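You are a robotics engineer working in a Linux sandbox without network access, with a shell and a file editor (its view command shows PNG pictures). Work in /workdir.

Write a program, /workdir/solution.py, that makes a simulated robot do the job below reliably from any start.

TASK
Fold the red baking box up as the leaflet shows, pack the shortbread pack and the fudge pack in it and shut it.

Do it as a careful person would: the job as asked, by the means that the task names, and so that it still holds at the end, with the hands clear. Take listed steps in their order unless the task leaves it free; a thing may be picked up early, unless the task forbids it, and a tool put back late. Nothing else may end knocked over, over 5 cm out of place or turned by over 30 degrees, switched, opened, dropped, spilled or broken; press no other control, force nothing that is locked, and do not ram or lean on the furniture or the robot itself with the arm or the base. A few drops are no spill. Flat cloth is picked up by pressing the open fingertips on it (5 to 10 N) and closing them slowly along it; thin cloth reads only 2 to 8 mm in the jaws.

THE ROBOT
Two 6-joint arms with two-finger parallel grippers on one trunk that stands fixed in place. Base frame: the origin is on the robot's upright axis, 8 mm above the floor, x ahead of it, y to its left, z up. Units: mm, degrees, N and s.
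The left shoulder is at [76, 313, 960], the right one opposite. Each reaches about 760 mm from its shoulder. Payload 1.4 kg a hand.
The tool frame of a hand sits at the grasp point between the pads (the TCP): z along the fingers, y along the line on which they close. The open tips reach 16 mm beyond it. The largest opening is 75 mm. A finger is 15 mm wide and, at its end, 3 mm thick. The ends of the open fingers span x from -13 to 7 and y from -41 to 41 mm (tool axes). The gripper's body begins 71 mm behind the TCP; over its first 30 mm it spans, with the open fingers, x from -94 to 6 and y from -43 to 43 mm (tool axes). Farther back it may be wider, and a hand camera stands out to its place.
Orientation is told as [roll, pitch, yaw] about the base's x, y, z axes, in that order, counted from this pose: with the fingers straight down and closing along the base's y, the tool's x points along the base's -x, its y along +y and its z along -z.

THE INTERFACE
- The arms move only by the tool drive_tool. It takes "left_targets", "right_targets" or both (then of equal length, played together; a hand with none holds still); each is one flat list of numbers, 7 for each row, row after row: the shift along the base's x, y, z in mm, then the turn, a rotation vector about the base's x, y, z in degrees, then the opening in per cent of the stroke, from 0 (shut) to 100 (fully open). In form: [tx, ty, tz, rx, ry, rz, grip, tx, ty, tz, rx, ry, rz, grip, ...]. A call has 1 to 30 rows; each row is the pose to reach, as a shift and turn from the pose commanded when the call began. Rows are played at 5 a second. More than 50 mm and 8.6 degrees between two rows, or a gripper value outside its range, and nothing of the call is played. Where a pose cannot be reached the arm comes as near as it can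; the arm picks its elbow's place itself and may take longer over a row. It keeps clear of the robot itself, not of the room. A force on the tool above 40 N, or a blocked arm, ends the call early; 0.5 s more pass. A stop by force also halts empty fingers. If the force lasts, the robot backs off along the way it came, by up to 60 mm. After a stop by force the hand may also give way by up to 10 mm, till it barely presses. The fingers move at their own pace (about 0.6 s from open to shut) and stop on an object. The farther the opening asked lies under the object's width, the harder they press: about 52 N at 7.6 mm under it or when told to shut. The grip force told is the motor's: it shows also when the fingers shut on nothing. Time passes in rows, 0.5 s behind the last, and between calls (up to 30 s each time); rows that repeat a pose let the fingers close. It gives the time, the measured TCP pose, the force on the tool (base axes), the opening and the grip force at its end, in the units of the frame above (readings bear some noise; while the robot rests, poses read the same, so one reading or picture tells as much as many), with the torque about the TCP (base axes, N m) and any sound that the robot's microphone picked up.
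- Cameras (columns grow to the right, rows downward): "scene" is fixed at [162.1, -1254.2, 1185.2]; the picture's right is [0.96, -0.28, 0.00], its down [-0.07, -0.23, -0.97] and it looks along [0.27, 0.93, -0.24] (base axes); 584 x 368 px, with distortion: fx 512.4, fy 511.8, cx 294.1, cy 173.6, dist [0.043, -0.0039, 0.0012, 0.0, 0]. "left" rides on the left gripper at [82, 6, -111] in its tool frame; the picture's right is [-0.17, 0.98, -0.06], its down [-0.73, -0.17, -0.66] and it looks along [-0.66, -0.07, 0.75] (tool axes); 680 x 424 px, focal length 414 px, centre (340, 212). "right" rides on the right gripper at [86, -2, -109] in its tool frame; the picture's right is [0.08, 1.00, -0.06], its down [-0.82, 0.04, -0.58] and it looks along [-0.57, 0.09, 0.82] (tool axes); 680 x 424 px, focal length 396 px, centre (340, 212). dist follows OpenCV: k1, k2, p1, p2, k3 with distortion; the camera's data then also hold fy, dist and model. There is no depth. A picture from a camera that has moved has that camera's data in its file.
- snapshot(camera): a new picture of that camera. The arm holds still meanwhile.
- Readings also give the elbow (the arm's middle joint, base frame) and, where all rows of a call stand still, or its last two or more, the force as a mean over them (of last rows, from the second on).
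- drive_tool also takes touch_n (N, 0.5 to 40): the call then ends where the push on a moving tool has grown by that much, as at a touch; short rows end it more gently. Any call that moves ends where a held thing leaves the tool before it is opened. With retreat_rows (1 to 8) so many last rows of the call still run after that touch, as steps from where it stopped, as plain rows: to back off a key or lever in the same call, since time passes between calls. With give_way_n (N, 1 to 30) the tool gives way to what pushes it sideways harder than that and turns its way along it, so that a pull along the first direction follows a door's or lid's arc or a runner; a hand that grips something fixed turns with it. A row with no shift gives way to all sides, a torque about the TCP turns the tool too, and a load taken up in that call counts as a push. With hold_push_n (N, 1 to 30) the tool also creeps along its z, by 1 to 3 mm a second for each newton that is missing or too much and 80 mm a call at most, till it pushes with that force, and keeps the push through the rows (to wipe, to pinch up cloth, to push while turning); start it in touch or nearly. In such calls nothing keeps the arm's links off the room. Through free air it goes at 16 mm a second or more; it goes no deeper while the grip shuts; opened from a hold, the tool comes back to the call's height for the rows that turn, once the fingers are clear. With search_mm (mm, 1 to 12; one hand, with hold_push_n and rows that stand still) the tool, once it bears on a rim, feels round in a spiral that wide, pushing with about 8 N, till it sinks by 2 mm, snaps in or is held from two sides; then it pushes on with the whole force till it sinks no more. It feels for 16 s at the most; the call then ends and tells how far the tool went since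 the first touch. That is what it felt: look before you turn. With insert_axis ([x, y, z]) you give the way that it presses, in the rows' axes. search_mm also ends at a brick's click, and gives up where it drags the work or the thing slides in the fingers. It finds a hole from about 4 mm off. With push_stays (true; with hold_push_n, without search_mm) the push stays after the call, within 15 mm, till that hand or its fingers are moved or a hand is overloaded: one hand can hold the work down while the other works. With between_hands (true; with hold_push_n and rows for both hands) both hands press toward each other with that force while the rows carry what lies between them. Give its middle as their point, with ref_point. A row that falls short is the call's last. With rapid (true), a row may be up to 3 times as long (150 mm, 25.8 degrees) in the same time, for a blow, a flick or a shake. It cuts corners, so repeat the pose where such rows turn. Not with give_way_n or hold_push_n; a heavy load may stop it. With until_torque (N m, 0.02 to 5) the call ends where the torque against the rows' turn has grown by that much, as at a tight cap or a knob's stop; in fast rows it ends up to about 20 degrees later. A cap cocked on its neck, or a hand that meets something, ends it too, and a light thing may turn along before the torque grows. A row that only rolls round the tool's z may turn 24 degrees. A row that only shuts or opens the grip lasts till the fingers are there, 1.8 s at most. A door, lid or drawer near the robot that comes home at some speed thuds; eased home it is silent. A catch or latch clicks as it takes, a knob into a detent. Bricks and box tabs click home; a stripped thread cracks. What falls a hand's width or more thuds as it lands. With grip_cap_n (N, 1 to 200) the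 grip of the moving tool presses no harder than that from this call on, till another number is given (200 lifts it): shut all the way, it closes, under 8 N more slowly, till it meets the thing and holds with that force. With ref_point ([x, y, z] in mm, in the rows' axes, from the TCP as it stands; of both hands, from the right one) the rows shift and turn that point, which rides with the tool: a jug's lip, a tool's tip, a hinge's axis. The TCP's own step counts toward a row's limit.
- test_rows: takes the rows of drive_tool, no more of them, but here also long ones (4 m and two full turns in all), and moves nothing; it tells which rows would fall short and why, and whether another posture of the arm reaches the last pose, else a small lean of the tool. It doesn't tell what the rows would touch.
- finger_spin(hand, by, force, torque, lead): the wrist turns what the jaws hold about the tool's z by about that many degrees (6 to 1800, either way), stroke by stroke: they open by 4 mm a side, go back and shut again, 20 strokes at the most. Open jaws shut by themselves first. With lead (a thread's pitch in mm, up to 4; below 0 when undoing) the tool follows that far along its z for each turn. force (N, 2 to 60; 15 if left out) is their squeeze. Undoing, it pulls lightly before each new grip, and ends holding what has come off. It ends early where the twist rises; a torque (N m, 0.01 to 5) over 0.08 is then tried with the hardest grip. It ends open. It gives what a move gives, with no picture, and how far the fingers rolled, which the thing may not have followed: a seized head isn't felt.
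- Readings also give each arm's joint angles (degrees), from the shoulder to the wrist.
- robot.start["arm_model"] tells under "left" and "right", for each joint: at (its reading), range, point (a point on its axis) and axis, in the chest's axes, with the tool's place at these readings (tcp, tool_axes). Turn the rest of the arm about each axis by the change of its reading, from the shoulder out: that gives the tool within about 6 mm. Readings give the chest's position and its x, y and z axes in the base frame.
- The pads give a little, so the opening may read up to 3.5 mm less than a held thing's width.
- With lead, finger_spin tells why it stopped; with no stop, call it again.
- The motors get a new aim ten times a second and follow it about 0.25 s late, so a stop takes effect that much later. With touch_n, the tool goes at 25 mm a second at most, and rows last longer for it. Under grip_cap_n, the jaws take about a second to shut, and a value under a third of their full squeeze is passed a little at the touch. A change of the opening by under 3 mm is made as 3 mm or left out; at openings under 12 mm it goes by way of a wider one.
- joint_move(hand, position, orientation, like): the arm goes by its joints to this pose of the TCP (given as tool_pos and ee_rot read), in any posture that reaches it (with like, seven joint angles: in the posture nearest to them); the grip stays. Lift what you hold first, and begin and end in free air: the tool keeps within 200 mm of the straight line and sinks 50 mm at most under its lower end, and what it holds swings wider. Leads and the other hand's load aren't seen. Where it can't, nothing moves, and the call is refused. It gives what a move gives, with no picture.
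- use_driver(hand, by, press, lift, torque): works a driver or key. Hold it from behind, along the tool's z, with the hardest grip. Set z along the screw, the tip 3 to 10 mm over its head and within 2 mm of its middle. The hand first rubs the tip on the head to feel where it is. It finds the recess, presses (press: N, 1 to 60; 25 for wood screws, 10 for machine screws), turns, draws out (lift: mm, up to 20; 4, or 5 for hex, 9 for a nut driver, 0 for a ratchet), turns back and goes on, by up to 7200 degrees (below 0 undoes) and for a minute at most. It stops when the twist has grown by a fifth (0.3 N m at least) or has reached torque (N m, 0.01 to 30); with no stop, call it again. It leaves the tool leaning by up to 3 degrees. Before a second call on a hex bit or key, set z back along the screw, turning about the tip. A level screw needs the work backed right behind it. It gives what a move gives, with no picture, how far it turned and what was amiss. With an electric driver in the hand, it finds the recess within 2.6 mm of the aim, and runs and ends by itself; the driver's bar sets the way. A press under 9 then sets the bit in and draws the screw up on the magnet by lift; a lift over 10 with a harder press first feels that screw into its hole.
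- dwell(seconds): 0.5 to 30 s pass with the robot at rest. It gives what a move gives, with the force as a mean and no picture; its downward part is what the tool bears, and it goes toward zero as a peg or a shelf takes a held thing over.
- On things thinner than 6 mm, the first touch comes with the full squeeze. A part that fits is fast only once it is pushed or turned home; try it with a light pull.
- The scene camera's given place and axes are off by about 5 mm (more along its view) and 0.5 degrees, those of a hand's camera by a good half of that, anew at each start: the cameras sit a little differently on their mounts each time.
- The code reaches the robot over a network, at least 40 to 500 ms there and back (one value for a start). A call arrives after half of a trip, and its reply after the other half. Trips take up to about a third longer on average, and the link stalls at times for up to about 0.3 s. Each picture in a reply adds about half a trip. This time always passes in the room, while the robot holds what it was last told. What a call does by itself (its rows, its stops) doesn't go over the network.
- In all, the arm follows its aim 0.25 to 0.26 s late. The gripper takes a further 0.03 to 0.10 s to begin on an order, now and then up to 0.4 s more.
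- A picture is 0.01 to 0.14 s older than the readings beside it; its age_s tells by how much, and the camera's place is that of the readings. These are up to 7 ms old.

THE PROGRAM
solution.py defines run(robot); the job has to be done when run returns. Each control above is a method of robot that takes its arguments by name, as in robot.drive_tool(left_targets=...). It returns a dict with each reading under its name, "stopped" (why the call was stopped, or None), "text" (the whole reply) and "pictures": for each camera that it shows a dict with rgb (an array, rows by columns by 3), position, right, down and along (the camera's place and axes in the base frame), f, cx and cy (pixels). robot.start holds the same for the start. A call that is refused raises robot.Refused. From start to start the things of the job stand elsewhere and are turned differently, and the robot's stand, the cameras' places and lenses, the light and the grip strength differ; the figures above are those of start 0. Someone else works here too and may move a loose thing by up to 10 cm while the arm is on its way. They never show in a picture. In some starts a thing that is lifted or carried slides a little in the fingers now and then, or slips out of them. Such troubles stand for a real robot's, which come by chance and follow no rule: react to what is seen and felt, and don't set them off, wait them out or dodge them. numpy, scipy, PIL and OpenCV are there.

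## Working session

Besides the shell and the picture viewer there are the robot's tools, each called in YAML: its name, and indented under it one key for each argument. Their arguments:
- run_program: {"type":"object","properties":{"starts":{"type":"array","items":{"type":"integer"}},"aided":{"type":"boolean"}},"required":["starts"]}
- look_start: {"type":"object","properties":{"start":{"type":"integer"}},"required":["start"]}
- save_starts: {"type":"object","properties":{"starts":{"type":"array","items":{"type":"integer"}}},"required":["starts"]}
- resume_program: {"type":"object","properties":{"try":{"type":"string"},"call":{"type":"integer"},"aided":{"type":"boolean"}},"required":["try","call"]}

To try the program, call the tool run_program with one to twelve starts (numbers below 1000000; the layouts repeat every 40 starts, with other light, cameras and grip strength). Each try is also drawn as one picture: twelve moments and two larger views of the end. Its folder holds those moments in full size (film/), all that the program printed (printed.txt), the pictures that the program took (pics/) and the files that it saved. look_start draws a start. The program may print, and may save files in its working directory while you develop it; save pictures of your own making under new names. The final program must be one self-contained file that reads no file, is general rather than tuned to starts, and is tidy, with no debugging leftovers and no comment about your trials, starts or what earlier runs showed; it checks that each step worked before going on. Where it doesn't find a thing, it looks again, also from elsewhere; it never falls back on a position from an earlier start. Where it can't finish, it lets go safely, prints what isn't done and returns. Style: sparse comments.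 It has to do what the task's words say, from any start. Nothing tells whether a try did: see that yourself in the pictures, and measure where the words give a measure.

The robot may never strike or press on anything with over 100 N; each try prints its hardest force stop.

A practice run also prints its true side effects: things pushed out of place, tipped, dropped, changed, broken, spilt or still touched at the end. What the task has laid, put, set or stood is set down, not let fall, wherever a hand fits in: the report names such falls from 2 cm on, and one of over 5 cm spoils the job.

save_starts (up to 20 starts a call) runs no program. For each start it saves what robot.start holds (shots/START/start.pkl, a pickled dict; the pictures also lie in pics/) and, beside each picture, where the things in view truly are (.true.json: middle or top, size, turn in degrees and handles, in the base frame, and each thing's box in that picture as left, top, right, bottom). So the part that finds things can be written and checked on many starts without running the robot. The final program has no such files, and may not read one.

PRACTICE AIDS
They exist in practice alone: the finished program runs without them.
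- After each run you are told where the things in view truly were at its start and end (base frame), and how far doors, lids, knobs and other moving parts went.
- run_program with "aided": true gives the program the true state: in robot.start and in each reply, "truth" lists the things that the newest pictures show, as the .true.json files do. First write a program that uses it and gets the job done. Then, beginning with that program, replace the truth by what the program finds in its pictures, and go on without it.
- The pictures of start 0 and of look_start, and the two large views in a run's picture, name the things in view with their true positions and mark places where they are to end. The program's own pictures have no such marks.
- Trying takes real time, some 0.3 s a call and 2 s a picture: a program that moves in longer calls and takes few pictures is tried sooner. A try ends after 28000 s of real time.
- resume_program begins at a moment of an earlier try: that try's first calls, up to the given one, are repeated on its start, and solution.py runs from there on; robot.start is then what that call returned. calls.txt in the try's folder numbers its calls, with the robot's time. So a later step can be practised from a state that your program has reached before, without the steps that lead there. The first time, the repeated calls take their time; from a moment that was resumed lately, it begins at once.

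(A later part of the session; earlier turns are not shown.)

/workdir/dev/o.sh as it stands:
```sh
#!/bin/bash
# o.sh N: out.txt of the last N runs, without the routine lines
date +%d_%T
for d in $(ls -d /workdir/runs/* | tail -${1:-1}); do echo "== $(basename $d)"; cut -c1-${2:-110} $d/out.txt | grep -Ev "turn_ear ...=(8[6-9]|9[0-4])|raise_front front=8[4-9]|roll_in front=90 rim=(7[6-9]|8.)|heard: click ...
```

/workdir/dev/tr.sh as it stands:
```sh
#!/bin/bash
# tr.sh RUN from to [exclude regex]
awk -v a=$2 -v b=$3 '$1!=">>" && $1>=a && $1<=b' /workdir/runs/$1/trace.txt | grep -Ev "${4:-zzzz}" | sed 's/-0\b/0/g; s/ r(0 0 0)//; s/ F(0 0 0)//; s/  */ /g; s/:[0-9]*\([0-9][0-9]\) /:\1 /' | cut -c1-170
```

run_program:
  starts: [53,54,55,56,57,58,59,60]
  aided: true

```text
start 53: the program ran to its end; ended at 980 s after 524 calls; force stops 0; side effects: none; picture: runs/078_start53/film.png
truly, at the start (base frame, mm): red baking box middle [421.0, -53.0, 734.0], turned 27.0 degrees; shortbread pack middle [376.0, 364.0, 742.0], turned 168.0 degrees; red baking box inside top [420.0, -51.0, 735.0], turned 27.0 degrees; fudge pack middle [332.0, -407.0, 742.0], turned 139.0 degrees; red baking box left back ear middle [270.0, -1.0, 734.0], turned to 0.0 degrees (shut 90.0, open 0.0); red baking box left lid wing middle [227.0, 105.0, 734.0], turned to 0.0 degrees (shut 90.0, open 0.0); red baking box back wall middle [368.0, 50.0, 734.0], turned to -0.0 degrees (shut 90.0, open 0.0); red baking box lid middle [318.0, 149.0, 734.0], turned to 0.0 degrees (shut 90.0, open 0.0); red baking box left side middle [322.0, -103.0, 734.0], turned to 0.0 degrees (shut 90.0, open 0.0); red baking box lid flap middle [270.0, 243.0, 734.0], turned to 0.0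 degrees (shut 90.0, open 0.0); red baking box right lid wing middle [406.0, 197.0, 734.0], turned to 0.0 degrees (shut 90.0, open 0.0); red baking box right back ear middle [467.0, 100.0, 734.0], turned to 0.0 degrees (shut 90.0, open 0.0); red baking box right side middle [520.0, -2.0, 734.0], turned to 0.0 degrees (shut 90.0, open 0.0); red baking box left front ear middle [376.0, -208.0, 734.0], turned to -0.0 degrees (shut 90.0, open 0.0); red baking box front wall middle [474.0, -156.0, 734.0], turned to -0.0 degrees (shut 90.0, open 0.0); red baking box wall top middle [486.0, -180.0, 734.0], turned to -0.0 degrees (shut 90.0, open 0.0)
truly, at the end (base frame, mm): red baking box middle [395.0, -28.0, 734.0], turned 0.0 degrees; shortbread pack middle [395.0, 14.0, 745.0], turned 180.0 degrees; red baking box inside top [395.0, -26.0, 735.0], turned 0.0 degrees; fudge pack middle [391.0, -59.0, 745.0], turned 180.0 degrees; red baking box wall top middle [395.0, -116.0, 782.0], turned to 89.6 degrees (shut 90.0, open 0.0); red baking box front wall middle [395.0, -120.0, 758.0], turned to 89.4 degrees (shut 90.0, open 0.0); red baking box inner wall middle [395.0, -112.0, 758.0], turned to 89.6 degrees (shut 90.0, open 0.0); red baking box lid flap middle [395.0, -108.0, 761.0], turned to 86.7 degrees (shut 90.0, open 0.0); red baking box right front ear middle [452.0, -116.0, 758.0], turned to 89.6 degrees (shut 90.0, open 0.0); red baking box back wall middle [395.0, 65.0, 758.0], turned to 87.4 degrees (shut 90.0, open 0.0); red baking box right back ear middle [455.0, 60.0, 758.0], turned to 89.7 degrees (shut 90.0, open 0.0); red baking box lid middle [395.0, -21.0, 781.0], turned to 93.0 degrees (shut 90.0, open 0.0); red baking box left side middle [308.0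, -27.0, 758.0], turned to 89.2 degrees (shut 90.0, open 0.0); red baking box left lid wing middle [314.0, -23.0, 762.0], turned to 93.7 degrees (shut 90.0, open 0.0)
truly, parts that move: red baking box left back ear turns from 90 (shut) to 0 (open) degrees: 0 at the start, -70.6 to 172 on the way, 89.7 at the end; red baking box left lid wing turns from 90 (shut) to 0 (open) degrees: 0 at the start, 0 to 172 on the way, 93.7 at the end; red baking box back wall turns from 90 (shut) to 0 (open) degrees: -0 at the start, -0 to 90.5 on the way, 87.4 at the end; red baking box lid turns from 90 (shut) to 0 (open) degrees: 0 at the start, 0 to 93 on the way, 93 at the end; red baking box left side turns from 90 (shut) to 0 (open) degrees: 0 at the start, 0 to 159.9 on the way, 89.2 at the end; red baking box lid flap turns from 90 (shut) to 0 (open) degrees: 0 at the start, 0 to 115.3 on the way, 86.7 at the end; red baking box right lid wing turns from 90 (shut) to 0 (open) degrees: 0 at the start, 0 to 172 on the way, 93.5 at the end; red baking box right back ear turns from 90 (shut) to 0 (open) degrees: 0 at the start, -43.7 to 172 on the way, 89.7 at the end

start 54: the program ran to its end; ended at 914 s after 532 calls; force stops 0; side effects: none; picture: runs/078_start54/film.png
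truly, at the start (base frame, mm): red baking box middle [506.0, -7.0, 746.0], turned 24.0 degrees; shortbread pack middle [651.0, 366.0, 755.0], turned -142.0 degrees; red baking box inside top [505.0, -6.0, 748.0], turned 24.0 degrees; fudge pack middle [674.0, -435.0, 755.0], turned -89.0 degrees; red baking box lid flap middle [371.0, 296.0, 746.0], turned to 0.0 degrees (shut 90.0, open 0.0); red baking box lid middle [414.0, 199.0, 746.0], turned to 0.0 degrees (shut 90.0, open 0.0); red baking box left lid wing middle [320.0, 161.0, 746.0], turned to 0.0 degrees (shut 90.0, open 0.0); red baking box right lid wing middle [504.0, 243.0, 746.0], turned to 0.0 degrees (shut 90.0, open 0.0); red baking box left front ear middle [452.0, -160.0, 746.0], turned to -0.0 degrees (shut 90.0, open 0.0)
truly, at the end (base frame, mm): red baking box middle [411.0, -24.0, 746.0], turned 2.0 degrees; shortbread pack middle [407.0, 17.0, 758.0], turned -178.0 degrees; fudge pack middle [407.0, -55.0, 758.0], turned 2.0 degrees; red baking box wall top middle [414.0, -113.0, 795.0], turned to 89.8 degrees (shut 90.0, open 0.0); red baking box front wall middle [414.0, -116.0, 771.0], turned to 89.4 degrees (shut 90.0, open 0.0); red baking box inner wall middle [414.0, -109.0, 771.0], turned to 89.4 degrees (shut 90.0, open 0.0); red baking box lid flap middle [414.0, -105.0, 772.0], turned to 87.7 degrees (shut 90.0, open 0.0); red baking box right front ear middle [472.0, -110.0, 771.0], turned to 89.6 degrees (shut 90.0, open 0.0); red baking box back wall middle [407.0, 68.0, 771.0], turned to 88.7 degrees (shut 90.0, open 0.0); red baking box right back ear middle [467.0, 67.0, 771.0], turned to 89.5 degrees (shut 90.0, open 0.0); red baking box lid middle [411.0, -18.0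, 793.0], turned to 92.2 degrees (shut 90.0, open 0.0); red baking box left side middle [324.0, -27.0, 771.0], turned to 89.3 degrees (shut 90.0, open 0.0)
truly, parts that move: red baking box lid flap turns from 90 (shut) to 0 (open) degrees: 0 at the start, 0 to 109.7 on the way, 87.7 at the end; red baking box lid turns from 90 (shut) to 0 (open) degrees: 0 at the start, -1.1 to 92.2 on the way, 92.2 at the end; red baking box left lid wing turns from 90 (shut) to 0 (open) degrees: 0 at the start, 0 to 172 on the way, 93 at the end; red baking box right lid wing turns from 90 (shut) to 0 (open) degrees: 0 at the start, 0 to 172 on the way, 95.2 at the end; red baking box left front ear turns from 90 (shut) to 0 (open) degrees: -0 at the start, -75.7 to 171 on the way, 89.6 at the end; red baking box back wall turns from 90 (shut) to 0 (open) degrees: -0 at the start, -0 to 90.5 on the way, 88.7 at the end; red baking box left side turns from 90 (shut) to 0 (open) degrees: 0 at the start, 0 to 160.9 on the way, 89.3 at the end; red baking box left back ear turns from 90 (shut) to 0 (open) degrees: 0 at the start, -75.7 to 170.5 on the way, 90.7 at the end

start 55: the program ran to its end; ended at 1057 s after 667 calls; force stops 1, the hardest at 40 N; side effects: baking box is still touched; baking box back is still touched; picture: runs/078_start55/film.png
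truly, at the start (base frame, mm): red baking box middle [505.0, 16.0, 746.0], turned -178.0 degrees; shortbread pack middle [483.0, 385.0, 754.0], turned 130.0 degrees; red baking box inside top [505.0, 15.0, 747.0], turned -178.0 degrees; fudge pack middle [526.0, -402.0, 754.0], turned 139.0 degrees; red baking box right front ear middle [389.0, 129.0, 746.0], turned to -0.0 degrees (shut 90.0, open 0.0); red baking box inner wall middle [498.0, 186.0, 746.0], turned to 0.0 degrees (shut 90.0, open 0.0); red baking box wall top middle [499.0, 159.0, 746.0], turned to -0.0 degrees (shut 90.0, open 0.0); red baking box front wall middle [500.0, 132.0, 746.0], turned to -0.0 degrees (shut 90.0, open 0.0); red baking box right side middle [394.0, 12.0, 746.0], turned to 0.0 degrees (shut 90.0, open 0.0); red baking box left front ear middle [610.0, 138.0, 746.0], turned to -0.0 degrees (shut 90.0, open 0.0); red baking box right lid wing middle [414.0, -217.0, 746.0], turned to 0.0 degrees (shut 90.0, open 0.0); red baking box right back ear middle [399.0, -103.0, 746.0], turned to 0.0 degrees (shut 90.0, open 0.0); red baking box lid flap middle [519.0, -316.0, 746.0], turned to 0.0 degrees (shut 90.0, open 0.0); red baking box left side middle [615.0, 21.0, 746.0], turned to 0.0 degrees (shut 90.0, open 0.0); red baking box back wall middle [510.0, -99.0, 746.0], turned to -0.0 degrees (shut 90.0, open 0.0); red baking box lid middle [514.0, -210.0, 746.0], turned to 0.0 degrees (shut 90.0, open 0.0)
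truly, at the end (base frame, mm): red baking box middle [397.0, 25.0, 746.0], turned 175.0 degrees; shortbread pack middle [437.0, 402.0, 754.0], turned -180.0 degrees; red baking box inside top [397.0, 24.0, 747.0], turned 175.0 degrees; fudge pack middle [534.0, -400.0, 754.0], turned -180.0 degrees; red baking box back wall middle [388.0, -90.0, 746.0], turned to -0.0 degrees (shut 90.0, open 0.0); red baking box right back ear middle [331.0, -57.0, 770.0], turned to 91.5 degrees (shut 90.0, open 0.0); red baking box left back ear middle [450.0, -68.0, 770.0], turned to 88.8 degrees (shut 90.0, open 0.0); red baking box lid flap middle [371.0, -305.0, 763.0], turned to 3.4 degrees (shut 90.0, open 0.0); red baking box right side middle [311.0, 32.0, 770.0], turned to 89.2 degrees (shut 90.0, open 0.0); red baking box left side middle [484.0, 18.0, 770.0], turned to 89.2 degrees (shut 90.0, open 0.0); red baking box lid middle [379.0, -200.0, 753.0], turned to 4.8 degrees (shut 90.0, open 0.0); red baking box right lid wing middle [297.0, -195.0, 772.0], turned to 87.4 degrees (shut 90.0, open 0.0); red baking box left lid wing middle [470.0, -209.0, 769.0], turned to 60.6 degrees (shut 90.0, open 0.0); red baking box inner wall middle [404.0, 110.0, 770.0], turned to 89.9 degrees (shut 90.0, open 0.0); red baking box wall top middle [404.0, 113.0, 794.0], turned to 89.3 degrees (shut 90.0, open 0.0); red baking box front wall middle [404.0, 117.0, 770.0], turned to 89.4 degrees (shut 90.0, open 0.0)
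truly, parts that move: red baking box right front ear turns from 90 (shut) to 0 (open) degrees: -0 at the start, -68.7 to 172 on the way, 89.6 at the end; red baking box inner wall turns from 90 (shut) to 0 (open) degrees: 0 at the start, 0 to 108.8 on the way, 89.9 at the end; red baking box wall top turns from 90 (shut) to 0 (open) degrees: -0 at the start, -0 to 97.4 on the way, 89.3 at the end; red baking box front wall turns from 90 (shut) to 0 (open) degrees: -0 at the start, -0.1 to 90.5 on the way, 89.4 at the end; red baking box right side turns from 90 (shut) to 0 (open) degrees: 0 at the start, 0 to 159.2 on the way, 89.2 at the end; red baking box left front ear turns from 90 (shut) to 0 (open) degrees: -0 at the start, -45.8 to 170.4 on the way, 89.6 at the end; red baking box right lid wing turns from 90 (shut) to 0 (open) degrees: 0 at the start, 0 to 166 on the way, 87.4 at the end; red baking box right back ear turns from 90 (shut) to 0 (open) degrees: 0 at the start, -68.6 to 172 on the way, 91.5 at the end

start 56: the program ran to its end; ended at 966 s after 489 calls; force stops 0; side effects: none; picture: runs/078_start56/film.png
truly, at the start (base frame, mm): red baking box middle [483.0, -65.0, 733.0], turned 55.0 degrees; shortbread pack middle [631.0, -303.0, 742.0], turned -44.0 degrees; red baking box inside top [482.0, -64.0, 735.0], turned 55.0 degrees; fudge pack middle [445.0, 401.0, 742.0], turned 137.0 degrees; red baking box lid middle [299.0, 66.0, 733.0], turned to -0.0 degrees (shut 90.0, open 0.0); red baking box right lid wing middle [354.0, 150.0, 733.0], turned to 0.0 degrees (shut 90.0, open 0.0); red baking box lid flap middle [212.0, 128.0, 733.0], turned to 0.0 degrees (shut 90.0, open 0.0); red baking box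 back wall middle [389.0, 2.0, 733.0], turned to -0.0 degrees (shut 90.0, open 0.0); red baking box right back ear middle [453.0, 92.0, 733.0], turned to 0.0 degrees (shut 90.0, open 0.0); red baking box left lid wing middle [238.0, -14.0, 733.0], turned to 0.0 degrees (shut 90.0, open 0.0); red baking box left back ear middle [325.0, -88.0, 733.0], turned to 0.0 degrees (shut 90.0, open 0.0); red baking box right side middle [547.0, 25.0, 733.0], turned to 0.0 degrees (shut 90.0, open 0.0); red baking box left side middle [419.0, -155.0, 733.0], turned to 0.0 degrees (shut 90.0, open 0.0); red baking box left front ear middle [514.0, -223.0, 733.0], turned to -0.0 degrees (shut 90.0, open 0.0); red baking box front wall middle [577.0, -132.0, 733.0], turned to -0.0 degrees (shut 90.0, open 0.0); red baking box right front ear middle [643.0, -43.0, 733.0], turned to -0.0 degrees (shut 90.0, open 0.0)
truly, at the end (base frame, mm): red baking box middle [398.0, -32.0, 733.0], turned 3.0 degrees; shortbread pack middle [397.0, -63.0, 745.0], turned 3.0 degrees; fudge pack middle [396.0, 9.0, 745.0], turned -177.0 degrees; red baking box wall top middle [402.0, -120.0, 781.0], turned to 90.4 degrees (shut 90.0, open 0.0); red baking box front wall middle [402.0, -124.0, 757.0], turned to 89.4 degrees (shut 90.0, open 0.0); red baking box inner wall middle [402.0, -117.0, 758.0], turned to 88.8 degrees (shut 90.0, open 0.0); red baking box lid flap middle [402.0, -112.0, 759.0], turned to 87.0 degrees (shut 90.0, open 0.0); red baking box right front ear middle [460.0, -117.0, 758.0], turned to 89.6 degrees (shut 90.0, open 0.0); red baking box back wall middle [393.0, 60.0, 757.0], turned to 88.0 degrees (shut 90.0, open 0.0); red baking box right back ear middle [453.0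, 59.0, 758.0], turned to 91.3 degrees (shut 90.0, open 0.0); red baking box lid middle [397.0, -25.0, 780.0], turned to 92.8 degrees (shut 90.0, open 0.0); red baking box left side middle [311.0, -36.0, 757.0], turned to 89.3 degrees (shut 90.0, open 0.0); red baking box left lid wing middle [317.0, -33.0, 761.0], turned to 94.0 degrees (shut 90.0, open 0.0)
truly, parts that move: red baking box lid turns from 90 (shut) to 0 (open) degrees: -0 at the start, -0.9 to 92.8 on the way, 92.8 at the end; red baking box right lid wing turns from 90 (shut) to 0 (open) degrees: 0 at the start, 0 to 172 on the way, 94.7 at the end; red baking box lid flap turns from 90 (shut) to 0 (open) degrees: 0 at the start, 0 to 121.8 on the way, 87 at the end; red baking box back wall turns from 90 (shut) to 0 (open) degrees: -0 at the start, -0 to 90.6 on the way, 88 at the end; red baking box right back ear turns from 90 (shut) to 0 (open) degrees: 0 at the start, -43.8 to 171.4 on the way, 91.3 at the end; red baking box left lid wing turns from 90 (shut) to 0 (open) degrees: 0 at the start, 0 to 172 on the way, 94 at the end; red baking box left back ear turns from 90 (shut) to 0 (open) degrees: 0 at the start, -29.5 to 172 on the way, 90.9 at the end; red baking box right side turns from 90 (shut) to 0 (open) degrees: 0 at the start, 0 to 152.3 on the way, 89.4 at the end

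start 57: the program ran to its end; ended at 560 s after 318 calls; force stops 0; side effects: baking box is still touched; baking box flap is still touched; picture: runs/078_start57/film.png
truly, at the start (base frame, mm): red baking box middle [387.0, -237.0, 735.0], turned -18.0 degrees; shortbread pack middle [433.0, -533.0, 743.0], turned 89.0 degrees; red baking box inside top [388.0, -236.0, 736.0], turned -18.0 degrees; fudge pack middle [337.0, 292.0, 743.0], turned -146.0 degrees; red baking box inner wall middle [336.0, -400.0, 735.0], turned to 0.0 degrees (shut 90.0, open 0.0); red baking box wall top middle [344.0, -374.0, 735.0], turned to -0.0 degrees (shut 90.0, open 0.0); red baking box front wall middle [352.0, -348.0, 735.0], turned to -0.0 degrees (shut 90.0, open 0.0); red baking box right front ear middle [457.0, -383.0, 735.0], turned to -0.0 degrees (shut 90.0, open 0.0); red baking box left front ear middle [246.0, -316.0, 735.0], turned to -0.0 degrees (shut 90.0, open 0.0); red baking box right side middle [493.0, -271.0, 735.0], turned to 0.0 degrees (shut 90.0, open 0.0); red baking box left side middle [282.0, -204.0, 735.0], turned to 0.0 degrees (shut 90.0, open 0.0); red baking box back wall middle [422.0, -127.0, 735.0], turned to -0.0 degrees (shut 90.0, open 0.0); red baking box right back ear middle [527.0, -161.0, 735.0], turned to 0.0 degrees (shut 90.0, open 0.0); red baking box left back ear middle [316.0, -94.0, 735.0], turned to 0.0 degrees (shut 90.0, open 0.0); red baking box lid flap middle [487.0, 79.0, 735.0], turned to 0.0 degrees (shut 90.0, open 0.0); christmas card middle [687.0, -568.0, 774.0], turned 49.0 degrees
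truly, at the end (base frame, mm): red baking box middle [412.0, -30.0, 735.0], turned -2.0 degrees; shortbread pack middle [325.0, -502.0, 743.0], turned -180.0 degrees; red baking box inside top [412.0, -28.0, 736.0], turned -2.0 degrees; fudge pack middle [520.0, 439.0, 743.0], turned 136.0 degrees; red baking box lid flap middle [412.0, -30.0, 952.0], turned to -10.7 degrees (shut 90.0, open 0.0); red baking box inner wall middle [409.0, -114.0, 759.0], turned to 89.4 degrees (shut 90.0, open 0.0); red baking box front wall middle [408.0, -121.0, 759.0], turned to 89.4 degrees (shut 90.0, open 0.0); red baking box left front ear middle [351.0, -116.0, 759.0], turned to 89.6 degrees (shut 90.0, open 0.0); red baking box left side middle [325.0, -26.0, 759.0], turned to 89.2 degrees (shut 90.0, open 0.0); red baking box wall top middle [408.0, -118.0, 783.0], turned to 89.7 degrees (shut 90.0, open 0.0); red baking box right side middle [499.0, -33.0, 759.0], turned to 89.2 degrees (shut 90.0, open 0.0); red baking box back wall middle [416.0, 62.0, 759.0], turned to 90.5 degrees (shut 90.0, open 0.0); red baking box left back ear middle [356.0, 61.0, 759.0], turned to 90.2 degrees (shut 90.0, open 0.0); red baking box lid middle [414.0, 19.0, 858.0], turned to 29.0 degrees (shut 90.0, open 0.0); red baking box right back ear middle [475.0, 56.0, 759.0], turned to 90.2 degrees (shut 90.0, open 0.0); red baking box left lid wing middle [313.0, 21.0, 861.0], turned to 0.1 degrees (shut 90.0, open 0.0)
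truly, parts that move: red baking box inner wall turns from 90 (shut) to 0 (open) degrees: 0 at the start, 0 to 108 on the way, 89.4 at the end; red baking box wall top turns from 90 (shut) to 0 (open) degrees: -0 at the start, -0 to 97.7 on the way, 89.7 at the end; red baking box front wall turns from 90 (shut) to 0 (open) degrees: -0 at the start, -0.1 to 90.5 on the way, 89.4 at the end; red baking box right front ear turns from 90 (shut) to 0 (open) degrees: -0 at the start, -38.4 to 171.7 on the way, 89.6 at the end; red baking box left front ear turns from 90 (shut) to 0 (open) degrees: -0 at the start, -48.5 to 170.2 on the way, 89.6 at the end; red baking box right side turns from 90 (shut) to 0 (open) degrees: 0 at the start, 0 to 150.4 on the way, 89.2 at the end; red baking box left side turns from 90 (shut) to 0 (open) degrees: 0 at the start, 0 to 153.4 on the way, 89.2 at the end; red baking box back wall turns from 90 (shut) to 0 (open) degrees: -0 at the start, -0 to 90.5 on the way, 90.5 at the end

start 58: the program ran to its end; ended at 879 s after 524 calls; force stops 0; side effects: none; picture: runs/078_start58/film.png
truly, at the start (base frame, mm): red baking box middle [404.0, 75.0, 733.0], turned 167.0 degrees; shortbread pack middle [440.0, -348.0, 742.0], turned 147.0 degrees; red baking box inside top [404.0, 74.0, 735.0], turned 167.0 degrees; fudge pack middle [482.0, 416.0, 742.0], turned 98.0 degrees; red baking box right lid wing middle [255.0, -126.0, 733.0], turned to 0.0 degrees (shut 90.0, open 0.0); red baking box right back ear middle [271.0, -12.0, 733.0], turned to 0.0 degrees (shut 90.0, open 0.0); red baking box lid middle [354.0, -145.0, 733.0], turned to 0.0 degrees (shut 90.0, open 0.0); red baking box back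 wall middle [379.0, -37.0, 733.0], turned to -0.0 degrees (shut 90.0, open 0.0); red baking box right side middle [296.0, 100.0, 733.0], turned to 0.0 degrees (shut 90.0, open 0.0); red baking box lid flap middle [330.0, -248.0, 733.0], turned to 0.0 degrees (shut 90.0, open 0.0); red baking box left lid wing middle [452.0, -171.0, 733.0], turned to 0.0 degrees (shut 90.0, open 0.0); red baking box left back ear middle [486.0, -61.0, 733.0], turned to 0.0 degrees (shut 90.0, open 0.0); red baking box right front ear middle [323.0, 215.0, 733.0], turned to -0.0 degrees (shut 90.0, open 0.0); red baking box inner wall middle [442.0, 241.0, 733.0], turned to 0.0 degrees (shut 90.0, open 0.0); red baking box left side middle [512.0, 51.0, 733.0], turned to 0.0 degrees (shut 90.0, open 0.0); red baking box wall top middle [436.0, 215.0, 733.0], turned to -0.0 degrees (shut 90.0, open 0.0)
truly, at the end (base frame, mm): red baking box wall top middle [385.0, 125.0, 782.0], turned to 88.3 degrees (shut 90.0, open 0.0); red baking box front wall middle [385.0, 128.0, 758.0], turned to 89.4 degrees (shut 90.0, open 0.0); red baking box inner wall middle [385.0, 121.0, 758.0], turned to 90.8 degrees (shut 90.0, open 0.0); red baking box back wall middle [384.0, -55.0, 758.0], turned to 90.3 degrees (shut 90.0, open 0.0); christmas card middle [709.0, -585.0, 779.0], turned -71.0 degrees; red baking box lid middle [385.0, 32.0, 778.0], turned to 91.9 degrees (shut 90.0, open 0.0); red baking box right side middle [298.0, 37.0, 758.0], turned to 89.4 degrees (shut 90.0, open 0.0); red baking box right lid wing middle [304.0, 35.0, 759.0], turned to 94.0 degrees (shut 90.0, open 0.0); red baking box left lid wing middle [466.0, 34.0, 759.0], turned to 91.8 degrees (shut 90.0, open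 0.0); red baking box left side middle [471.0, 36.0, 758.0], turned to 90.2 degrees (shut 90.0, open 0.0)
truly, parts that move: red baking box right lid wing turns from 90 (shut) to 0 (open) degrees: 0 at the start, 0 to 172 on the way, 94 at the end; red baking box right back ear turns from 90 (shut) to 0 (open) degrees: 0 at the start, -59.1 to 172 on the way, 89.8 at the end; red baking box lid turns from 90 (shut) to 0 (open) degrees: 0 at the start, -0.9 to 91.9 on the way, 91.9 at the end; red baking box back wall turns from 90 (shut) to 0 (open) degrees: -0 at the start, -0 to 90.5 on the way, 90.3 at the end; red baking box right side turns from 90 (shut) to 0 (open) degrees: 0 at the start, 0 to 156.3 on the way, 89.4 at the end; red baking box lid flap turns from 90 (shut) to 0 (open) degrees: 0 at the start, 0 to 130.5 on the way, 88.4 at the end; red baking box left lid wing turns from 90 (shut) to 0 (open) degrees: 0 at the start, 0 to 172 on the way, 91.8 at the end; red baking box left back ear turns from 90 (shut) to 0 (open) degrees: 0 at the start, -21.4 to 172 on the way, 93.2 at the end

start 59: the program ran to its end; ended at 712 s after 411 calls; force stops 0; side effects: baking box is still touched; baking box back is still touched; baking box lid is still touched; baking box flap is still touched; picture: runs/078_start59/film.png
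truly, at the start (base frame, mm): red baking box middle [531.0, 50.0, 744.0], turned -157.0 degrees; shortbread pack middle [558.0, -388.0, 752.0], turned 58.0 degrees; red baking box inside top [532.0, 48.0, 745.0], turned -157.0 degrees; fudge pack middle [449.0, 380.0, 752.0], turned -179.0 degrees; red baking box right front ear middle [383.0, 115.0, 744.0], turned to -0.0 degrees (shut 90.0, open 0.0); red baking box inner wall middle [465.0, 206.0, 744.0], turned to 0.0 degrees (shut 90.0, open 0.0); red baking box wall top middle [475.0, 182.0, 744.0], turned to -0.0 degrees (shut 90.0, open 0.0); red baking box right side middle [429.0, 7.0, 744.0], turned to 0.0 degrees (shut 90.0, open 0.0); red baking box front wall middle [486.0, 156.0, 744.0], turned to -0.0 degrees (shut 90.0, open 0.0); red baking box right back ear middle [475.0, -99.0, 744.0], turned to 0.0 degrees (shut 90.0, open 0.0); red baking box left front ear middle [587.0, 201.0, 744.0], turned to -0.0 degrees (shut 90.0, open 0.0); red baking box right lid wing middle [528.0, -201.0, 744.0], turned to 0.0 degrees (shut 90.0, open 0.0); red baking box left side middle [633.0, 93.0, 744.0], turned to 0.0 degrees (shut 90.0, open 0.0); red baking box back wall middle [576.0, -57.0, 744.0], turned to -0.0 degrees (shut 90.0, open 0.0)
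truly, at the end (base frame, mm): red baking box middle [390.0, 28.0, 744.0], turned -177.0 degrees; shortbread pack middle [503.0, -436.0, 752.0], turned 90.0 degrees; red baking box inside top [390.0, 27.0, 745.0], turned -177.0 degrees; fudge pack middle [419.0, 401.0, 752.0], turned -180.0 degrees; red baking box lid flap middle [408.0, -292.0, 761.0], turned to 64.6 degrees (shut 90.0, open 0.0); red baking box back wall middle [396.0, -87.0, 744.0], turned to -0.0 degrees (shut 90.0, open 0.0); red baking box right back ear middle [335.0, -63.0, 768.0], turned to 90.0 degrees (shut 90.0, open 0.0); red baking box left back ear middle [454.0, -56.0, 768.0], turned to 89.9 degrees (shut 90.0, open 0.0); red baking box lid middle [402.0, -198.0, 744.0], turned to -0.0 degrees (shut 90.0, open 0.0); red baking box left lid wing middle [484.0, -196.0, 762.0], turned to 91.3 degrees (shut 90.0, open 0.0); red baking box right side middle [303.0, 23.0, 768.0], turned to 89.1 degrees (shut 90.0, open 0.0); red baking box right lid wing middle [322.0, -205.0, 762.0], turned to 92.7 degrees (shut 90.0, open 0.0); red baking box left side middle [476.0, 33.0, 768.0], turned to 89.1 degrees (shut 90.0, open 0.0); red baking box inner wall middle [385.0, 113.0, 768.0], turned to 90.8 degrees (shut 90.0, open 0.0); red baking box wall top middle [385.0, 117.0, 792.0], turned to 88.3 degrees (shut 90.0, open 0.0); red baking box front wall middle [384.0, 120.0, 768.0], turned to 89.4 degrees (shut 90.0, open 0.0)
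truly, parts that move: red baking box right front ear turns from 90 (shut) to 0 (open) degrees: -0 at the start, -76.5 to 170.9 on the way, 89.6 at the end; red baking box inner wall turns from 90 (shut) to 0 (open) degrees: 0 at the start, 0 to 108.9 on the way, 90.8 at the end; red baking box wall top turns from 90 (shut) to 0 (open) degrees: -0 at the start, -0 to 97.2 on the way, 88.3 at the end; red baking box right side turns from 90 (shut) to 0 (open) degrees: 0 at the start, 0 to 161.1 on the way, 89.1 at the end; red baking box front wall turns from 90 (shut) to 0 (open) degrees: -0 at the start, -0.1 to 90.5 on the way, 89.4 at the end; red baking box right back ear turns from 90 (shut) to 0 (open) degrees: 0 at the start, -76.5 to 172 on the way, 90 at the end; red baking box left front ear turns from 90 (shut) to 0 (open) degrees: -0 at the start, -23.7 to 170 on the way, 89.6 at the end; red baking box right lid wing turns from 90 (shut) to 0 (open) degrees: 0 at the start, 0 to 172 on the way, 92.7 at the end

start 60: the program ran to its end; ended at 1016 s after 498 calls; force stops 0; side effects: none; picture: runs/078_start60/film.png
truly, at the start (base frame, mm): red baking box middle [465.0, 38.0, 750.0], turned 27.0 degrees; shortbread pack middle [473.0, -370.0, 758.0], turned -173.0 degrees; red baking box inside top [464.0, 40.0, 751.0], turned 27.0 degrees; fudge pack middle [595.0, 271.0, 758.0], turned 13.0 degrees; red baking box left front ear middle [419.0, -117.0, 750.0], turned to -0.0 degrees (shut 90.0, open 0.0); red baking box lid flap middle [314.0, 334.0, 750.0], turned to 0.0 degrees (shut 90.0, open 0.0); red baking box left side middle [366.0, -12.0, 750.0], turned to 0.0 degrees (shut 90.0, open 0.0); red baking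 box wall top middle [530.0, -89.0, 750.0], turned to -0.0 degrees (shut 90.0, open 0.0); red baking box front wall middle [517.0, -65.0, 750.0], turned to -0.0 degrees (shut 90.0, open 0.0); red baking box inner wall middle [542.0, -113.0, 750.0], turned to 0.0 degrees (shut 90.0, open 0.0); red baking box lid middle [362.0, 240.0, 750.0], turned to 0.0 degrees (shut 90.0, open 0.0); red baking box right lid wing middle [450.0, 288.0, 750.0], turned to 0.0 degrees (shut 90.0, open 0.0); red baking box left lid wing middle [271.0, 197.0, 750.0], turned to 0.0 degrees (shut 90.0, open 0.0); red baking box left back ear middle [314.0, 91.0, 750.0], turned to 0.0 degrees (shut 90.0, open 0.0); red baking box right front ear middle [616.0, -16.0, 750.0], turned to -0.0 degrees (shut 90.0, open 0.0); red baking box back wall middle [412.0, 141.0, 750.0], turned to -0.0 degrees (shut 90.0, open 0.0)
truly, at the end (base frame, mm): red baking box middle [388.0, -32.0, 750.0], turned -2.0 degrees; shortbread pack middle [382.0, -62.0, 761.0], turned 178.0 degrees; red baking box inside top [388.0, -30.0, 751.0], turned -2.0 degrees; fudge pack middle [390.0, 9.0, 761.0], turned -3.0 degrees; red baking box wall top middle [384.0, -120.0, 798.0], turned to 90.2 degrees (shut 90.0, open 0.0); red baking box front wall middle [384.0, -123.0, 774.0], turned to 89.4 degrees (shut 90.0, open 0.0); red baking box inner wall middle [385.0, -116.0, 774.0], turned to 89.0 degrees (shut 90.0, open 0.0); red baking box lid flap middle [385.0, -112.0, 776.0], turned to 86.5 degrees (shut 90.0, open 0.0); red baking box right front ear middle [442.0, -122.0, 774.0], turned to 89.6 degrees (shut 90.0, open 0.0); red baking box back wall middle [392.0, 61.0, 774.0], turned to 87.4 degrees (shut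 90.0, open 0.0); red baking box right back ear middle [452.0, 54.0, 774.0], turned to 89.4 degrees (shut 90.0, open 0.0); red baking box lid middle [389.0, -24.0, 797.0], turned to 93.1 degrees (shut 90.0, open 0.0); red baking box left side middle [302.0, -28.0, 774.0], turned to 89.3 degrees (shut 90.0, open 0.0); red baking box left lid wing middle [308.0, -24.0, 778.0], turned to 95.7 degrees (shut 90.0, open 0.0); red baking box right side middle [475.0, -35.0, 774.0], turned to 89.8 degrees (shut 90.0, open 0.0); red baking box right lid wing middle [469.0, -31.0, 778.0], turned to 92.8 degrees (shut 90.0, open 0.0)
truly, parts that move: red baking box left front ear turns from 90 (shut) to 0 (open) degrees: -0 at the start, -31.5 to 172 on the way, 89.6 at the end; red baking box lid flap turns from 90 (shut) to 0 (open) degrees: 0 at the start, 0 to 111.8 on the way, 86.5 at the end; red baking box left side turns from 90 (shut) to 0 (open) degrees: 0 at the start, 0 to 148.7 on the way, 89.3 at the end; red baking box wall top turns from 90 (shut) to 0 (open) degrees: -0 at the start, -0 to 97.4 on the way, 90.2 at the end; red baking box front wall turns from 90 (shut) to 0 (open) degrees: -0 at the start, -0.1 to 90.5 on the way, 89.4 at the end; red baking box inner wall turns from 90 (shut) to 0 (open) degrees: 0 at the start, 0 to 108 on the way, 89 at the end; red baking box lid turns from 90 (shut) to 0 (open) degrees: 0 at the start, 0 to 93.1 on the way, 93.1 at the end; red baking box right lid wing turns from 90 (shut) to 0 (open) degrees: 0 at the start, 0 to 172 on the way, 92.8 at the end
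```

```bash
cd /workdir && dev/o.sh 8
```

```text
04_19:27:59
== 078_start53
0 survey edge 208 4 box (418 -56 737 27) off(4 1 -3 0)|36 slide (-38 26 -27)(18 0 8)|51 slide (-15 5 -7)(7 4 2)|0-RS=7|1+RS=24|RS=82|RS=86|0+LS=20|LS=80|LS=88|0+inner=7|0-flap=10|1+flap=33|293 lift_lid back=32 lid=2 flap=19|262 fold_back back=32 lid=0 flap=19|0-RW=3|1-RW=24|2-RW=37|3+RW=73|RW=94|366 look#61 l inspect:1005 (1 1 -2 0) RW=105/94|0-LW=4|1-LW=28|2-LW=47|3+LW=71|LW=94|flap=60|434 pack_in (-5 -31 11 0)|465 look#75 l pack_in:1337 LOST (2 1 -1 0)|467 look#76 l seek_box:999 LOST (2 1 -1 0)|484 lift_lid back=0 lid=2 flap=60|496 swing_lid back=90 lid=60 flap=60|502 tuck back=87 lid=93 flap=87|END t=980 calls=524 pics=84|
== 078_start54
0 survey edge 326 7 box (495 -14 752 23) off(13 2 -6 1)|18 slide (-102 -15 -23)(18 -3 8)|32 slide (-10 10 -7)(11 7 2)|46 spot#19 fudge pick:1161 (20 84 -8) (674 -435 755)|51 draw_near |42 pick fudge None|0-RS=3|1+RS=22|RS=77|RS=83|0+LS=21|LS=80|LS=88|0-inner=5|1+inner=9|0-flap=18|1+flap=18|289 lift_lid back=30 lid=0 flap=14|263 fold_back back=30 lid=-1 flap=14|0-RW=4|1-RW=29|2+RW=68|RW=81|RW=95|0-LW=24|1-LW=46|2+LW=72|LW=93|! 429 left forearm leant on something, up to 7 N: |! 430 left forearm leant on something, up to 7 N: |0+flap=36|flap=58|444 pack_in (-5 -31 12 1)|490 lift_lid back=0 lid=-1 flap=58|502 swing_lid back=90 lid=60 flap=58|508 tuck back=89 lid=92 flap=88|END t=914 calls=532 pics=87|
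== 078_start55
0 survey edge 324 -5 box (504 16 746 -178) off(-1 0 0 0)|33 slide (-114 14 -2)(-22 5 -1)|47 slide (-25 6 1)(-1 0 -1)|0+RS=20|RS=81|RS=88|0-LS=7|1+LS=25|LS=82|LS=86|0+inner=7|241 raise_front front=90 rim=10 inner=15 c0|0-flap=8|1+flap=32|! 300 stopped in (right hand): force on tool passed its limit at 40 N (read|313 lift_lid back=31 lid=9 flap=4|263 fold_back back=31 lid=0 flap=4|0-RW=18|355 slide (-25 4 2)(-4 2 -2)|1-RW=38|2+RW=73|RW=56|RW=88|0-LW=1|1-LW=1|2-LW=6|3-LW=30|4-LW=43|5+LW=72|LW=77|LW=77|LW=60|LW=77|LW=61|LW=77|LW=61|LW=77|LW=61|LW=77|LW=61|FAILED 667 fold_wings the left wing does not stand up|
== 078_start56
0 survey edge 296 11 box (475 -60 736 55) off(1 -9 -3 0)|52 slide (-94 31 -54)(24 -14 13)|67 slide (-18 11 -13)(14 -2 3)|0+RS=21|RS=82|RS=86|0+LS=21|LS=84|0+inner=8|0-flap=20|1+flap=20|272 lift_lid back=30 lid=0 flap=15|245 fold_back back=30 lid=-1 flap=15|0-RW=6|1-RW=30|2+RW=68|RW=95|0-LW=24|1-LW=47|2+LW=73|LW=94|0+flap=15|flap=64|449 look#74 l lift_lid:1593 (7 -6 -1 0) flap=72/64|447 lift_lid back=0 lid=-1 flap=64|459 swing_lid back=91 lid=60 flap=64|465 tuck back=88 lid=93 flap=87|END t=966 calls=489 pics=78|
== 078_start57
0 survey edge 162 -7 box (381 -238 737 -18) off(6 3 -2 0)|51 slide (-1 208 18)(8 -29 -4)|64 slide (-3 31 4)(3 3 0)|0-RS=1|1-RS=6|101 look#27 r pinch:1370 (1 1 -4 0) RS=0/6|2+RS=23|RS=79|RS=85|0+LS=19|LS=78|LS=86|0+inner=5|0-flap=15|1+flap=38|! 306 left : (: arm would meet other arm|! 308 right : (: arm would meet other arm|! 310 right : (: arm would meet other arm|! 312 right : (: arm would meet other arm|! 314 right : (: arm would meet other arm|! 316 right : (: arm would meet other arm|! 318 right : (: arm would meet other arm|^^^^^^^^^^^^^^^^^^^^^^^^^^^^^^|RuntimeError: too many stops||
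== 078_start58
0 survey edge 208 -4 box (399 78 738 167) off(-6 1 -5 0)|34 slide (-20 -48 13)(-8 1 -2)|44 pick fudge None|0+RS=19|RS=82|RS=88|0+LS=16|LS=71|LS=83|0+inner=6|253 seat front=89 rim=88 inner=91 c2|0-flap=22|1+flap=22|296 lift_lid back=29 lid=0 flap=17|260 fold_back back=29 lid=0 flap=17|0-RW=6|1-RW=30|2+RW=71|RW=94|0-LW=5|1-LW=28|2-LW=40|3+LW=71|LW=92|0+flap=17|flap=61|438 pack_in (5 -33 12 0)|482 lift_lid back=0 lid=-1 flap=61|494 swing_lid back=90 lid=59 flap=61|500 tuck back=90 lid=92 flap=88|END t=879 calls=524 pics=82|
== 078_start59
0 survey edge 324 9 box (527 48 744 -157) off(-5 0 0 0)|35 slide (-135 -19 -23)(-15 2 3)|48 slide (-14 4 -3)(1 -1 0)|0+RS=21|RS=79|RS=88|0+LS=20|LS=66|LS=83|0+inner=8|252 seat front=89 rim=88 inner=91 c2|0-flap=22|1+flap=22|285 lift_lid back=30 lid=0 flap=17|259 fold_back back=30 lid=0 flap=17|0-RW=11|1-RW=32|2+RW=72|RW=93|0-LW=8|1-LW=31|2+LW=71|LW=91|395 look#65 r inspect:1005 (-1 -3 2 0) LW=108/91|400 look#67 r pinch:1370 (6 1 2 0) flap=6/17|! 405 right : (: arm would meet other arm|! 406 left : (: arm would meet other arm|! 407 left : (: arm would meet other arm|! 408 left : (: arm would meet other arm|! 409 left : (: arm would meet other arm|! 410 left : (: arm would meet other arm|! 411 left : (: arm would meet other arm|^^^^^^^^^^^^^^^^^^^^^^^^^^^^^^|RuntimeError: too many stops||
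== 078_start60
0 survey edge 254 -2 box (458 37 750 27) off(6 -2 0 0)|34 slide (-78 -67 -27)(24 3 7)|47 slide (-20 -3 -7)(4 -2 0)|0-RS=12|1+RS=29|RS=80|RS=86|0+LS=20|LS=84|0+inner=10|0+flap=28|264 lift_lid back=34 lid=2 flap=19|240 fold_back back=34 lid=0 flap=19|0-RW=7|1-RW=31|2-RW=38|3+RW=72|RW=93|0-LW=14|1-LW=36|2-LW=38|3+LW=73|LW=96|flap=60|414 pack_in (-5 -31 11 179)|459 lift_lid back=0 lid=2 flap=60|470 swing_lid back=91 lid=59 flap=60|476 tuck back=87 lid=93 flap=86|END t=1016 calls=498 pics=79|
```

```bash
cd /workdir && dev/tr.sh 078_start57 294 312; echo; dev/tr.sh 078_start59 393 408; echo; dev/tr.sh 078_start55 290 326; grep -n "meet" runs/078_start57/trace.txt | head -2 | cut -c1-400;  grep -n "meet" runs/078_start59/trace.txt | head -2 | cut -c1-400
```

```text
294 pinch:75 l (-1 282 7) e(-1 0 0) |3 w74/0 
295 pinch:77 l (2 280 2) e(2 -2 0) F(0 -4 -22) |23 w74/0 
296 pinch:81 l (2 280 3) e(0 0 0) F(0 -4 -24) |23 w74/0 
297 pinch:89 l (2 282 5) e(-1 2 3) r(-1 0 0) F(0 -4 -22) |25 w53/5 flap=75
298 pinch:95 l (-2 282 13) e(-2 0 -1) F(0 0 2) |3 w74/0 flap=38
299 withdraw:43 l (1 281 79) e(1 -1 0) |2 w74/0 
300 travel:49 l (-1 400 60) e(-1 -2 -2) F(-1 1 2) |1 w74/0 
301 look#53 l lift_lid:93 (1 0 -2 0) flap=39/38
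302 lift_lid:95 l (1 343 17) e(1 4 3) r(-1 0 1) F(1 -3 -3) |8 w36/0 
303 lift_lid:96 l (3 339 17) e(3 7 5) r(0 -1 1) F(1 -4 -3) |5 w36/0 
304 close_on:14 l (-5 330 18) e(-5 -2 -3) r(0 1 0) F(0 0 1) |4 w3/23 flap=35
305 lift_lid:99 l (-4 275 157) e(-4 0 -2) r(0 1 0) F(0 3 4) |5 w2/22 flap=27 lid=11 back=29
306 lift_lid:00 l (20 -2 223) F(5 -2 -1) |7 w3/22 flap=-10 back=90 lid=29 dB(26 -3 -2 -3)
308 withdraw:43 r (-1 -24 2) F(-3 2 -6) |7 w0/45 
310 withdraw:43 r (-1 -24 2) F(-3 4 -6) |8 w0/44 
312 withdraw:43 r (1 -23 3) F(-5 1 -4) |7 w0/45 

393 bend:31 r (-106 269 79) e(0 1 -1) |3 w60/0 LW=91
394 travel:49 r (1 320 114) e(1 0 -1) r(0 -1 0) |4 w4/0 
397 travel:49 r (1 281 79) e(1 -1 -1) F(0 0 1) |3 w74/0 dB(-1 -3 2 0)
398 look#66 r pinch:68 (9 -1 2 0)
399 pinch:69 r (2 282 12) e(2 -1 0) |2 w74/0 dB(9 -1 2 0)
401 pinch:75 r (3 282 6) e(3 0 -2) r(0 -1 0) |2 w74/0 dB(6 1 2 0)
402 settle:30 r (0 282 7) e(0 -1 -1) |3 w74/0 
403 pinch:77 r (1 281 1) e(1 -2 -1) F(0 -4 -22) |26 w74/0 
404 pinch:81 r (1 280 3) e(0 0 0) F(0 -4 -24) |22 w74/0 
405 pinch:89 r (-2 308 18) F(-1 -7 -21) |24 w55/8 flap=70
406 withdraw:43 l (8 81 2) F(0 2 -27) |27 w70/0 flap=68
407 withdraw:43 l (9 81 2) F(-1 1 -26) |26 w70/0 flap=65
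408 withdraw:43 l (9 81 2) F(-1 1 -26) |26 w70/0 

290 look#51 r pinch:70 (3 -2 0 0) flap=9/8
291 pinch:75 r (1 281 7) e(1 -1 -1) F(0 1 2) |4 w74/0 
292 settle:30 r (1 283 7) e(1 1 -1) F(0 0 1) |2 w74/0 
293 pinch:77 r (0 281 3) e(0 -1 0) F(0 -4 -22) |26 w73/0 
294 pinch:81 r (3 282 2) e(2 0 0) F(0 -4 -23) |20 w73/0 
295 pinch:89 r (2 283 5) e(1 2 3) F(0 -4 -25) |25 w53/8 flap=69
296 pinch:95 r (2 282 13) e(2 0 -2) F(0 0 1) |2 w74/0 flap=32
297 withdraw:43 r (2 283 76) e(2 1 -2) F(0 0 2) |3 w74/0 
298 travel:49 r (2 402 60) e(2 0 -3) |3 w74/0 
299 look#52 r lift_lid:93 (4 -1 0 0) flap=36/32
300 lift_lid:95 r (2 349 18) F(0 0 -1) |1 w36/0 dB(4 -1 0 0)
301 withdraw:43 l (1 -13 80) e(-18 4 1) r(1 4 0) F(2 -1 0) |5 w0/36 
303 withdraw:43 r (-1 350 80) e(-3 1 1) |3 w36/0 
305 withdraw:43 l (19 -19 98) e(0 -1 -1) r(0 -1 0) F(0 1 -1) |2 w0/36 
306 travel:49 l (55 -390 198) e(1 0 -1) F(0 0 1) |4 w75/0 
307 withdraw:43 r (2 349 100) e(0 -1 1) |4 w36/0 
308 travel:49 r (39 450 199) e(-1 1 1) F(0 0 -1) |2 w75/0 
309 travel:49 l (16 -22 90) e(1 -2 0) |7 w75/0 
310 look#53 l hold:16 (1 -2 0 0)
311 hold:17 l (17 -22 10) e(2 -2 -2) |2 w0/36 dB(1 -2 0 0)
312 hold:19 l (16 -20 1) e(1 0 0) F(0 0 -7) |10 w0/36 
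313 hold:19 l (17 -19 3) e(2 1 2) r(0 -1 0) F(0 0 -25) |26 w0/36 
314 travel:49 r (1 402 60) e(1 -1 -2) |3 w75/0 
315 look#54 r lift_lid:93 (7 3 0 1) flap=30/32
316 lift_lid:95 r (0 351 18) e(0 3 4) r(-1 0 -1) F(-2 -3 -3) |6 w37/0 dB(7 3 0 1)
317 lift_lid:96 r (-5 342 18) e(-5 10 5) r(1 1 -2) F(-2 -5 -3) |9 w37/0 
318 close_on:14 r (4 329 18) e(4 -3 -3) F(1 1 1) |1 w10/0 
319 close_on:14 r (4 330 19) e(4 -2 -2) F(-1 0 0) |2 w3/18 lid=1
320 lift_lid:99 r (5 275 154) e(5 -3 -2) r(-1 0 1) F(0 4 5) |6 w3/18 flap=15 lid=10 back=32
321 lift_lid:00 r (-21 -2 211) e(-21 -65 -31) r(-11 4 4) F(-4 0 4) |12 w3/15 flap=-19 lid=32 back=91 LBE=91 dB(-19 2 0 5)
322 lift_lid:01 r (-10 282 151) e(-10 -1 2) r(-1 2 -1) F(2 2 1) |4 w3/15 flap=14 lid=9 back=31 LBE=89 dB(-14 7 0 0)
323 lift_lid:02 r (1 313 192) e(1 0 0) |4 w50/0 flap=4
324 travel:49 r (1 256 234) e(1 0 -1) |5 w0/41 
325 look#55 r fold_back:26 (1 -2 0 0) back=35/31 flap=25/4
326 fold_back:26 r (2 293 2) e(2 1 0) F(0 0 -10) |14 w0/40 lid=0 dB(1 -2 0 0)
321:>> {'left hand out of reach, approached as far as the arm can': 'row 18 (row 18: the arm would meet the other arm; short by 28.0 mm and 4.0 degrees)', 'the left forearm leant on something, up to 9 N': ''}
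323:>> {'right hand out of reach, approached as far as the arm can': 'row 4 (row 4: the arm would meet the other arm; short by 11.0 mm and 2.0 degrees)'}
425:>> {'right hand out of reach, approached as far as the arm can': 'row 9 (row 9: the arm would meet the other arm; short by 10.0 mm and 3.0 degrees)'}
427:>> {'left hand out of reach, approached as far as the arm can': 'row 1 (row 1: the arm would meet the other arm; short by 26.0 mm and 3.0 degrees)'}
```

```bash
cd /workdir && grep -n "passed its" runs/078_start55/trace.txt | cut -c1-500; grep -h "lift_lid:" runs/078_start*/trace.txt | grep -v look | sed 's/-0\b/0/g; s/lift_lid:1[56]//' | awk '$2=="95"||$2=="96"||$2=="00"' | cut -c1-100; grep -n "leant" runs/078_start54/trace.txt | cut -c1-300;  dev/tr.sh 078_start54 428 431
```

```text
315:>> stopped in row 7 (right hand): the force on the tool passed its limit at 40 N (the readings are from after the stop); the commanded pose is now the measured one
297 95 l (0 355 18) e(0 8 4) r(-1 1 2) F(4 -5 -5) |9 w37/0 
298 96 l (5 344 18) e(5 12 5) r(1 -1 2) F(2 -6 -4) |8 w37/0 
301 00 l (1 31 236) e(1 -31 -6) r(-6 -1 -2) F(6 -2 1) |13 w3/14  flap=1 back=90 lid=17 dB(5 2 -2 -2)
487 95 l (-3 323 22) e(-3 0 -2) r(0 0 0) F(0 0 -1) |2 w37/0 
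488 96 l (0 322 21) e(0 0 -2) r(0 0 0) F(0 0 0) |2 w37/0 
492 00 l (-3 168 220) e(-3 2 0) r(1 1 0) F(1 0 -1) |8 w3/15  lid=10
293 95 l (-1 358 17) e(-1 2 2) r(0 0 0) F(2 -2 -2) |5 w36/0  dB(7 4 -5 0)
294 96 l (4 340 17) e(4 8 3) r(0 -1 1) F(1 -4 -3) |8 w36/0 
297 00 l (-5 67 243) e(-5 1 -1) r(0 1 0) F(1 -1 2) |15 w2/17  flap=8 back=88
493 95 l (-2 325 22) e(-2 -1 -1) r(0 0 0) F(0 0 -1) |3 w37/0  dB(9 4 -3 0)
494 96 l (-1 324 20) e(-1 -1 -1) r(0 0 0) F(0 0 0) |1 w37/0 
498 00 l (-3 171 221) e(-3 4 -1) r(1 1 0) F(0 -1 0) |10 w2/18  lid=7
300 95 r (2 349 18)   F(0 0 -1) |1 w36/0  dB(4 -1 0 0)
316 95 r (0 351 18) e(0 3 4) r(-1 0 -1) F(-2 -3 -3) |6 w37/0  dB(7 3 0 1)
317 96 r (-5 342 18) e(-5 10 5) r(1 1 -2) F(-2 -5 -3) |9 w37/0 
321 00 r (-21 -2 211) e(-21 -65 -31) r(-11 4 4) F(-4 0 4) |12 w3/15  flap=-19 lid=32 back=91 LBE=91 
276 95 l (0 363 18) e(0 7 5) r(-1 1 1) F(3 -5 -5) |9 w37/0  dB(6 -6 -2 0)
277 96 l (7 345 18) e(7 13 6) r(1 -2 1) F(3 -6 -4) |6 w37/0 
281 00 l (-6 68 241) e(-6 2 -2) r(1 2 0) F(1 -1 3) |11 w3/17  flap=10 back=88
450 95 l (-3 320 23) e(-3 1 -1) r(0 0 0) F(1 -1 -2) |4 w37/0 
451 96 l (-2 319 21) e(-2 0 -1) r(0 1 0) F(0 0 -1) |5 w37/0 
455 00 l (21 154 221) e(21 -9 3) r(-3 -4 -2) F(1 -2 -3) |9 w4/16  lid=11 dB(14 -8 -1 -5)
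302 95 l (1 343 17) e(1 4 3) r(-1 0 1) F(1 -3 -3) |8 w36/0 
303 96 l (3 339 17) e(3 7 5) r(0 -1 1) F(1 -4 -3) |5 w36/0 
306 00 l (20 -2 223)   F(5 -2 -1) |7 w3/22  flap=-10 back=90 lid=29 dB(26 -3 -2 -3)
300 95 r (0 364 18) e(0 10 3) r(-1 0 -2) F(-4 -6 -5) |9 w37/0  dB(-5 2 -3 0)
301 96 r (-5 342 19) e(-5 10 5) r(1 1 -1) F(-2 -5 -3) |6 w37/0 
305 00 r (5 67 240) e(5 3 -3) r(0 -1 0) F(0 -1 5) |12 w3/14  flap=13 back=87
485 95 r (2 322 23) e(2 -2 -2) r(0 0 0) F(0 1 1) |1 w36/0 
486 96 r (-2 323 22) e(-2 1 -1) r(0 0 0) F(0 0 1) |4 w36/0 
490 00 r (1 169 220) e(1 4 0) r(1 -1 0) F(0 -1 1) |9 w2/15  lid=7
289 95 r (0 360 19) e(0 7 3) r(0 0 -1) F(-3 -3 -3) |7 w37/0 
290 96 r (-6 343 19) e(-6 11 5) r(1 1 -1) F(-1 -4 -3) |7 w37/0 
294 00 r (2 63 242) e(2 -2 -1) r(0 0 0) F(-1 -1 1) |8 w2/23  back=89 lid=9 dB(-1 0 1 1)
268 95 l (0 356 19) e(0 8 5) r(-1 1 2) F(3 -5 -5) |11 w37/0  dB(6 -2 1 0)
269 96 l (5 345 19) e(5 13 6) r(1 -1 1) F(2 -6 -4) |9 w37/0 
273 00 l (5 31 237) e(5 -32 -4) r(-6 -2 -2) F(4 0 0) |13 w3/14  flap=2 back=91 lid=16 dB(11 -2 1 -2)
462 95 l (-2 325 22) e(-2 0 -2) r(0 0 0) F(0 0 0) |2 w36/0 
463 96 l (0 326 20) e(0 2 -1) r(0 0 0) F(1 -1 -2) |4 w36/0 
466 00 l (-3 171 221) e(-3 4 -1) r(1 1 0) F(0 -1 1) |7 w2/14  lid=9
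452:>> {'the left forearm leant on something, up to 7 N': ''}
454:>> {'the left forearm leant on something, up to 7 N': ''}
428 pinch:81 l (1 282 4) e(1 0 1) F(0 -4 -24) |24 w74/0 
429 pinch:89 l (-1 284 6) e(0 2 3) r(-1 1 1) F(1 -5 -21) |26 w52/4 flap=75
430 pinch:95 l (-1 282 11) e(-1 0 -3) F(-1 0 3) |1 w74/0 flap=36
431 bend:18 l (1 358 9) e(1 1 -2) F(0 0 -1) |5 w74/0 
```

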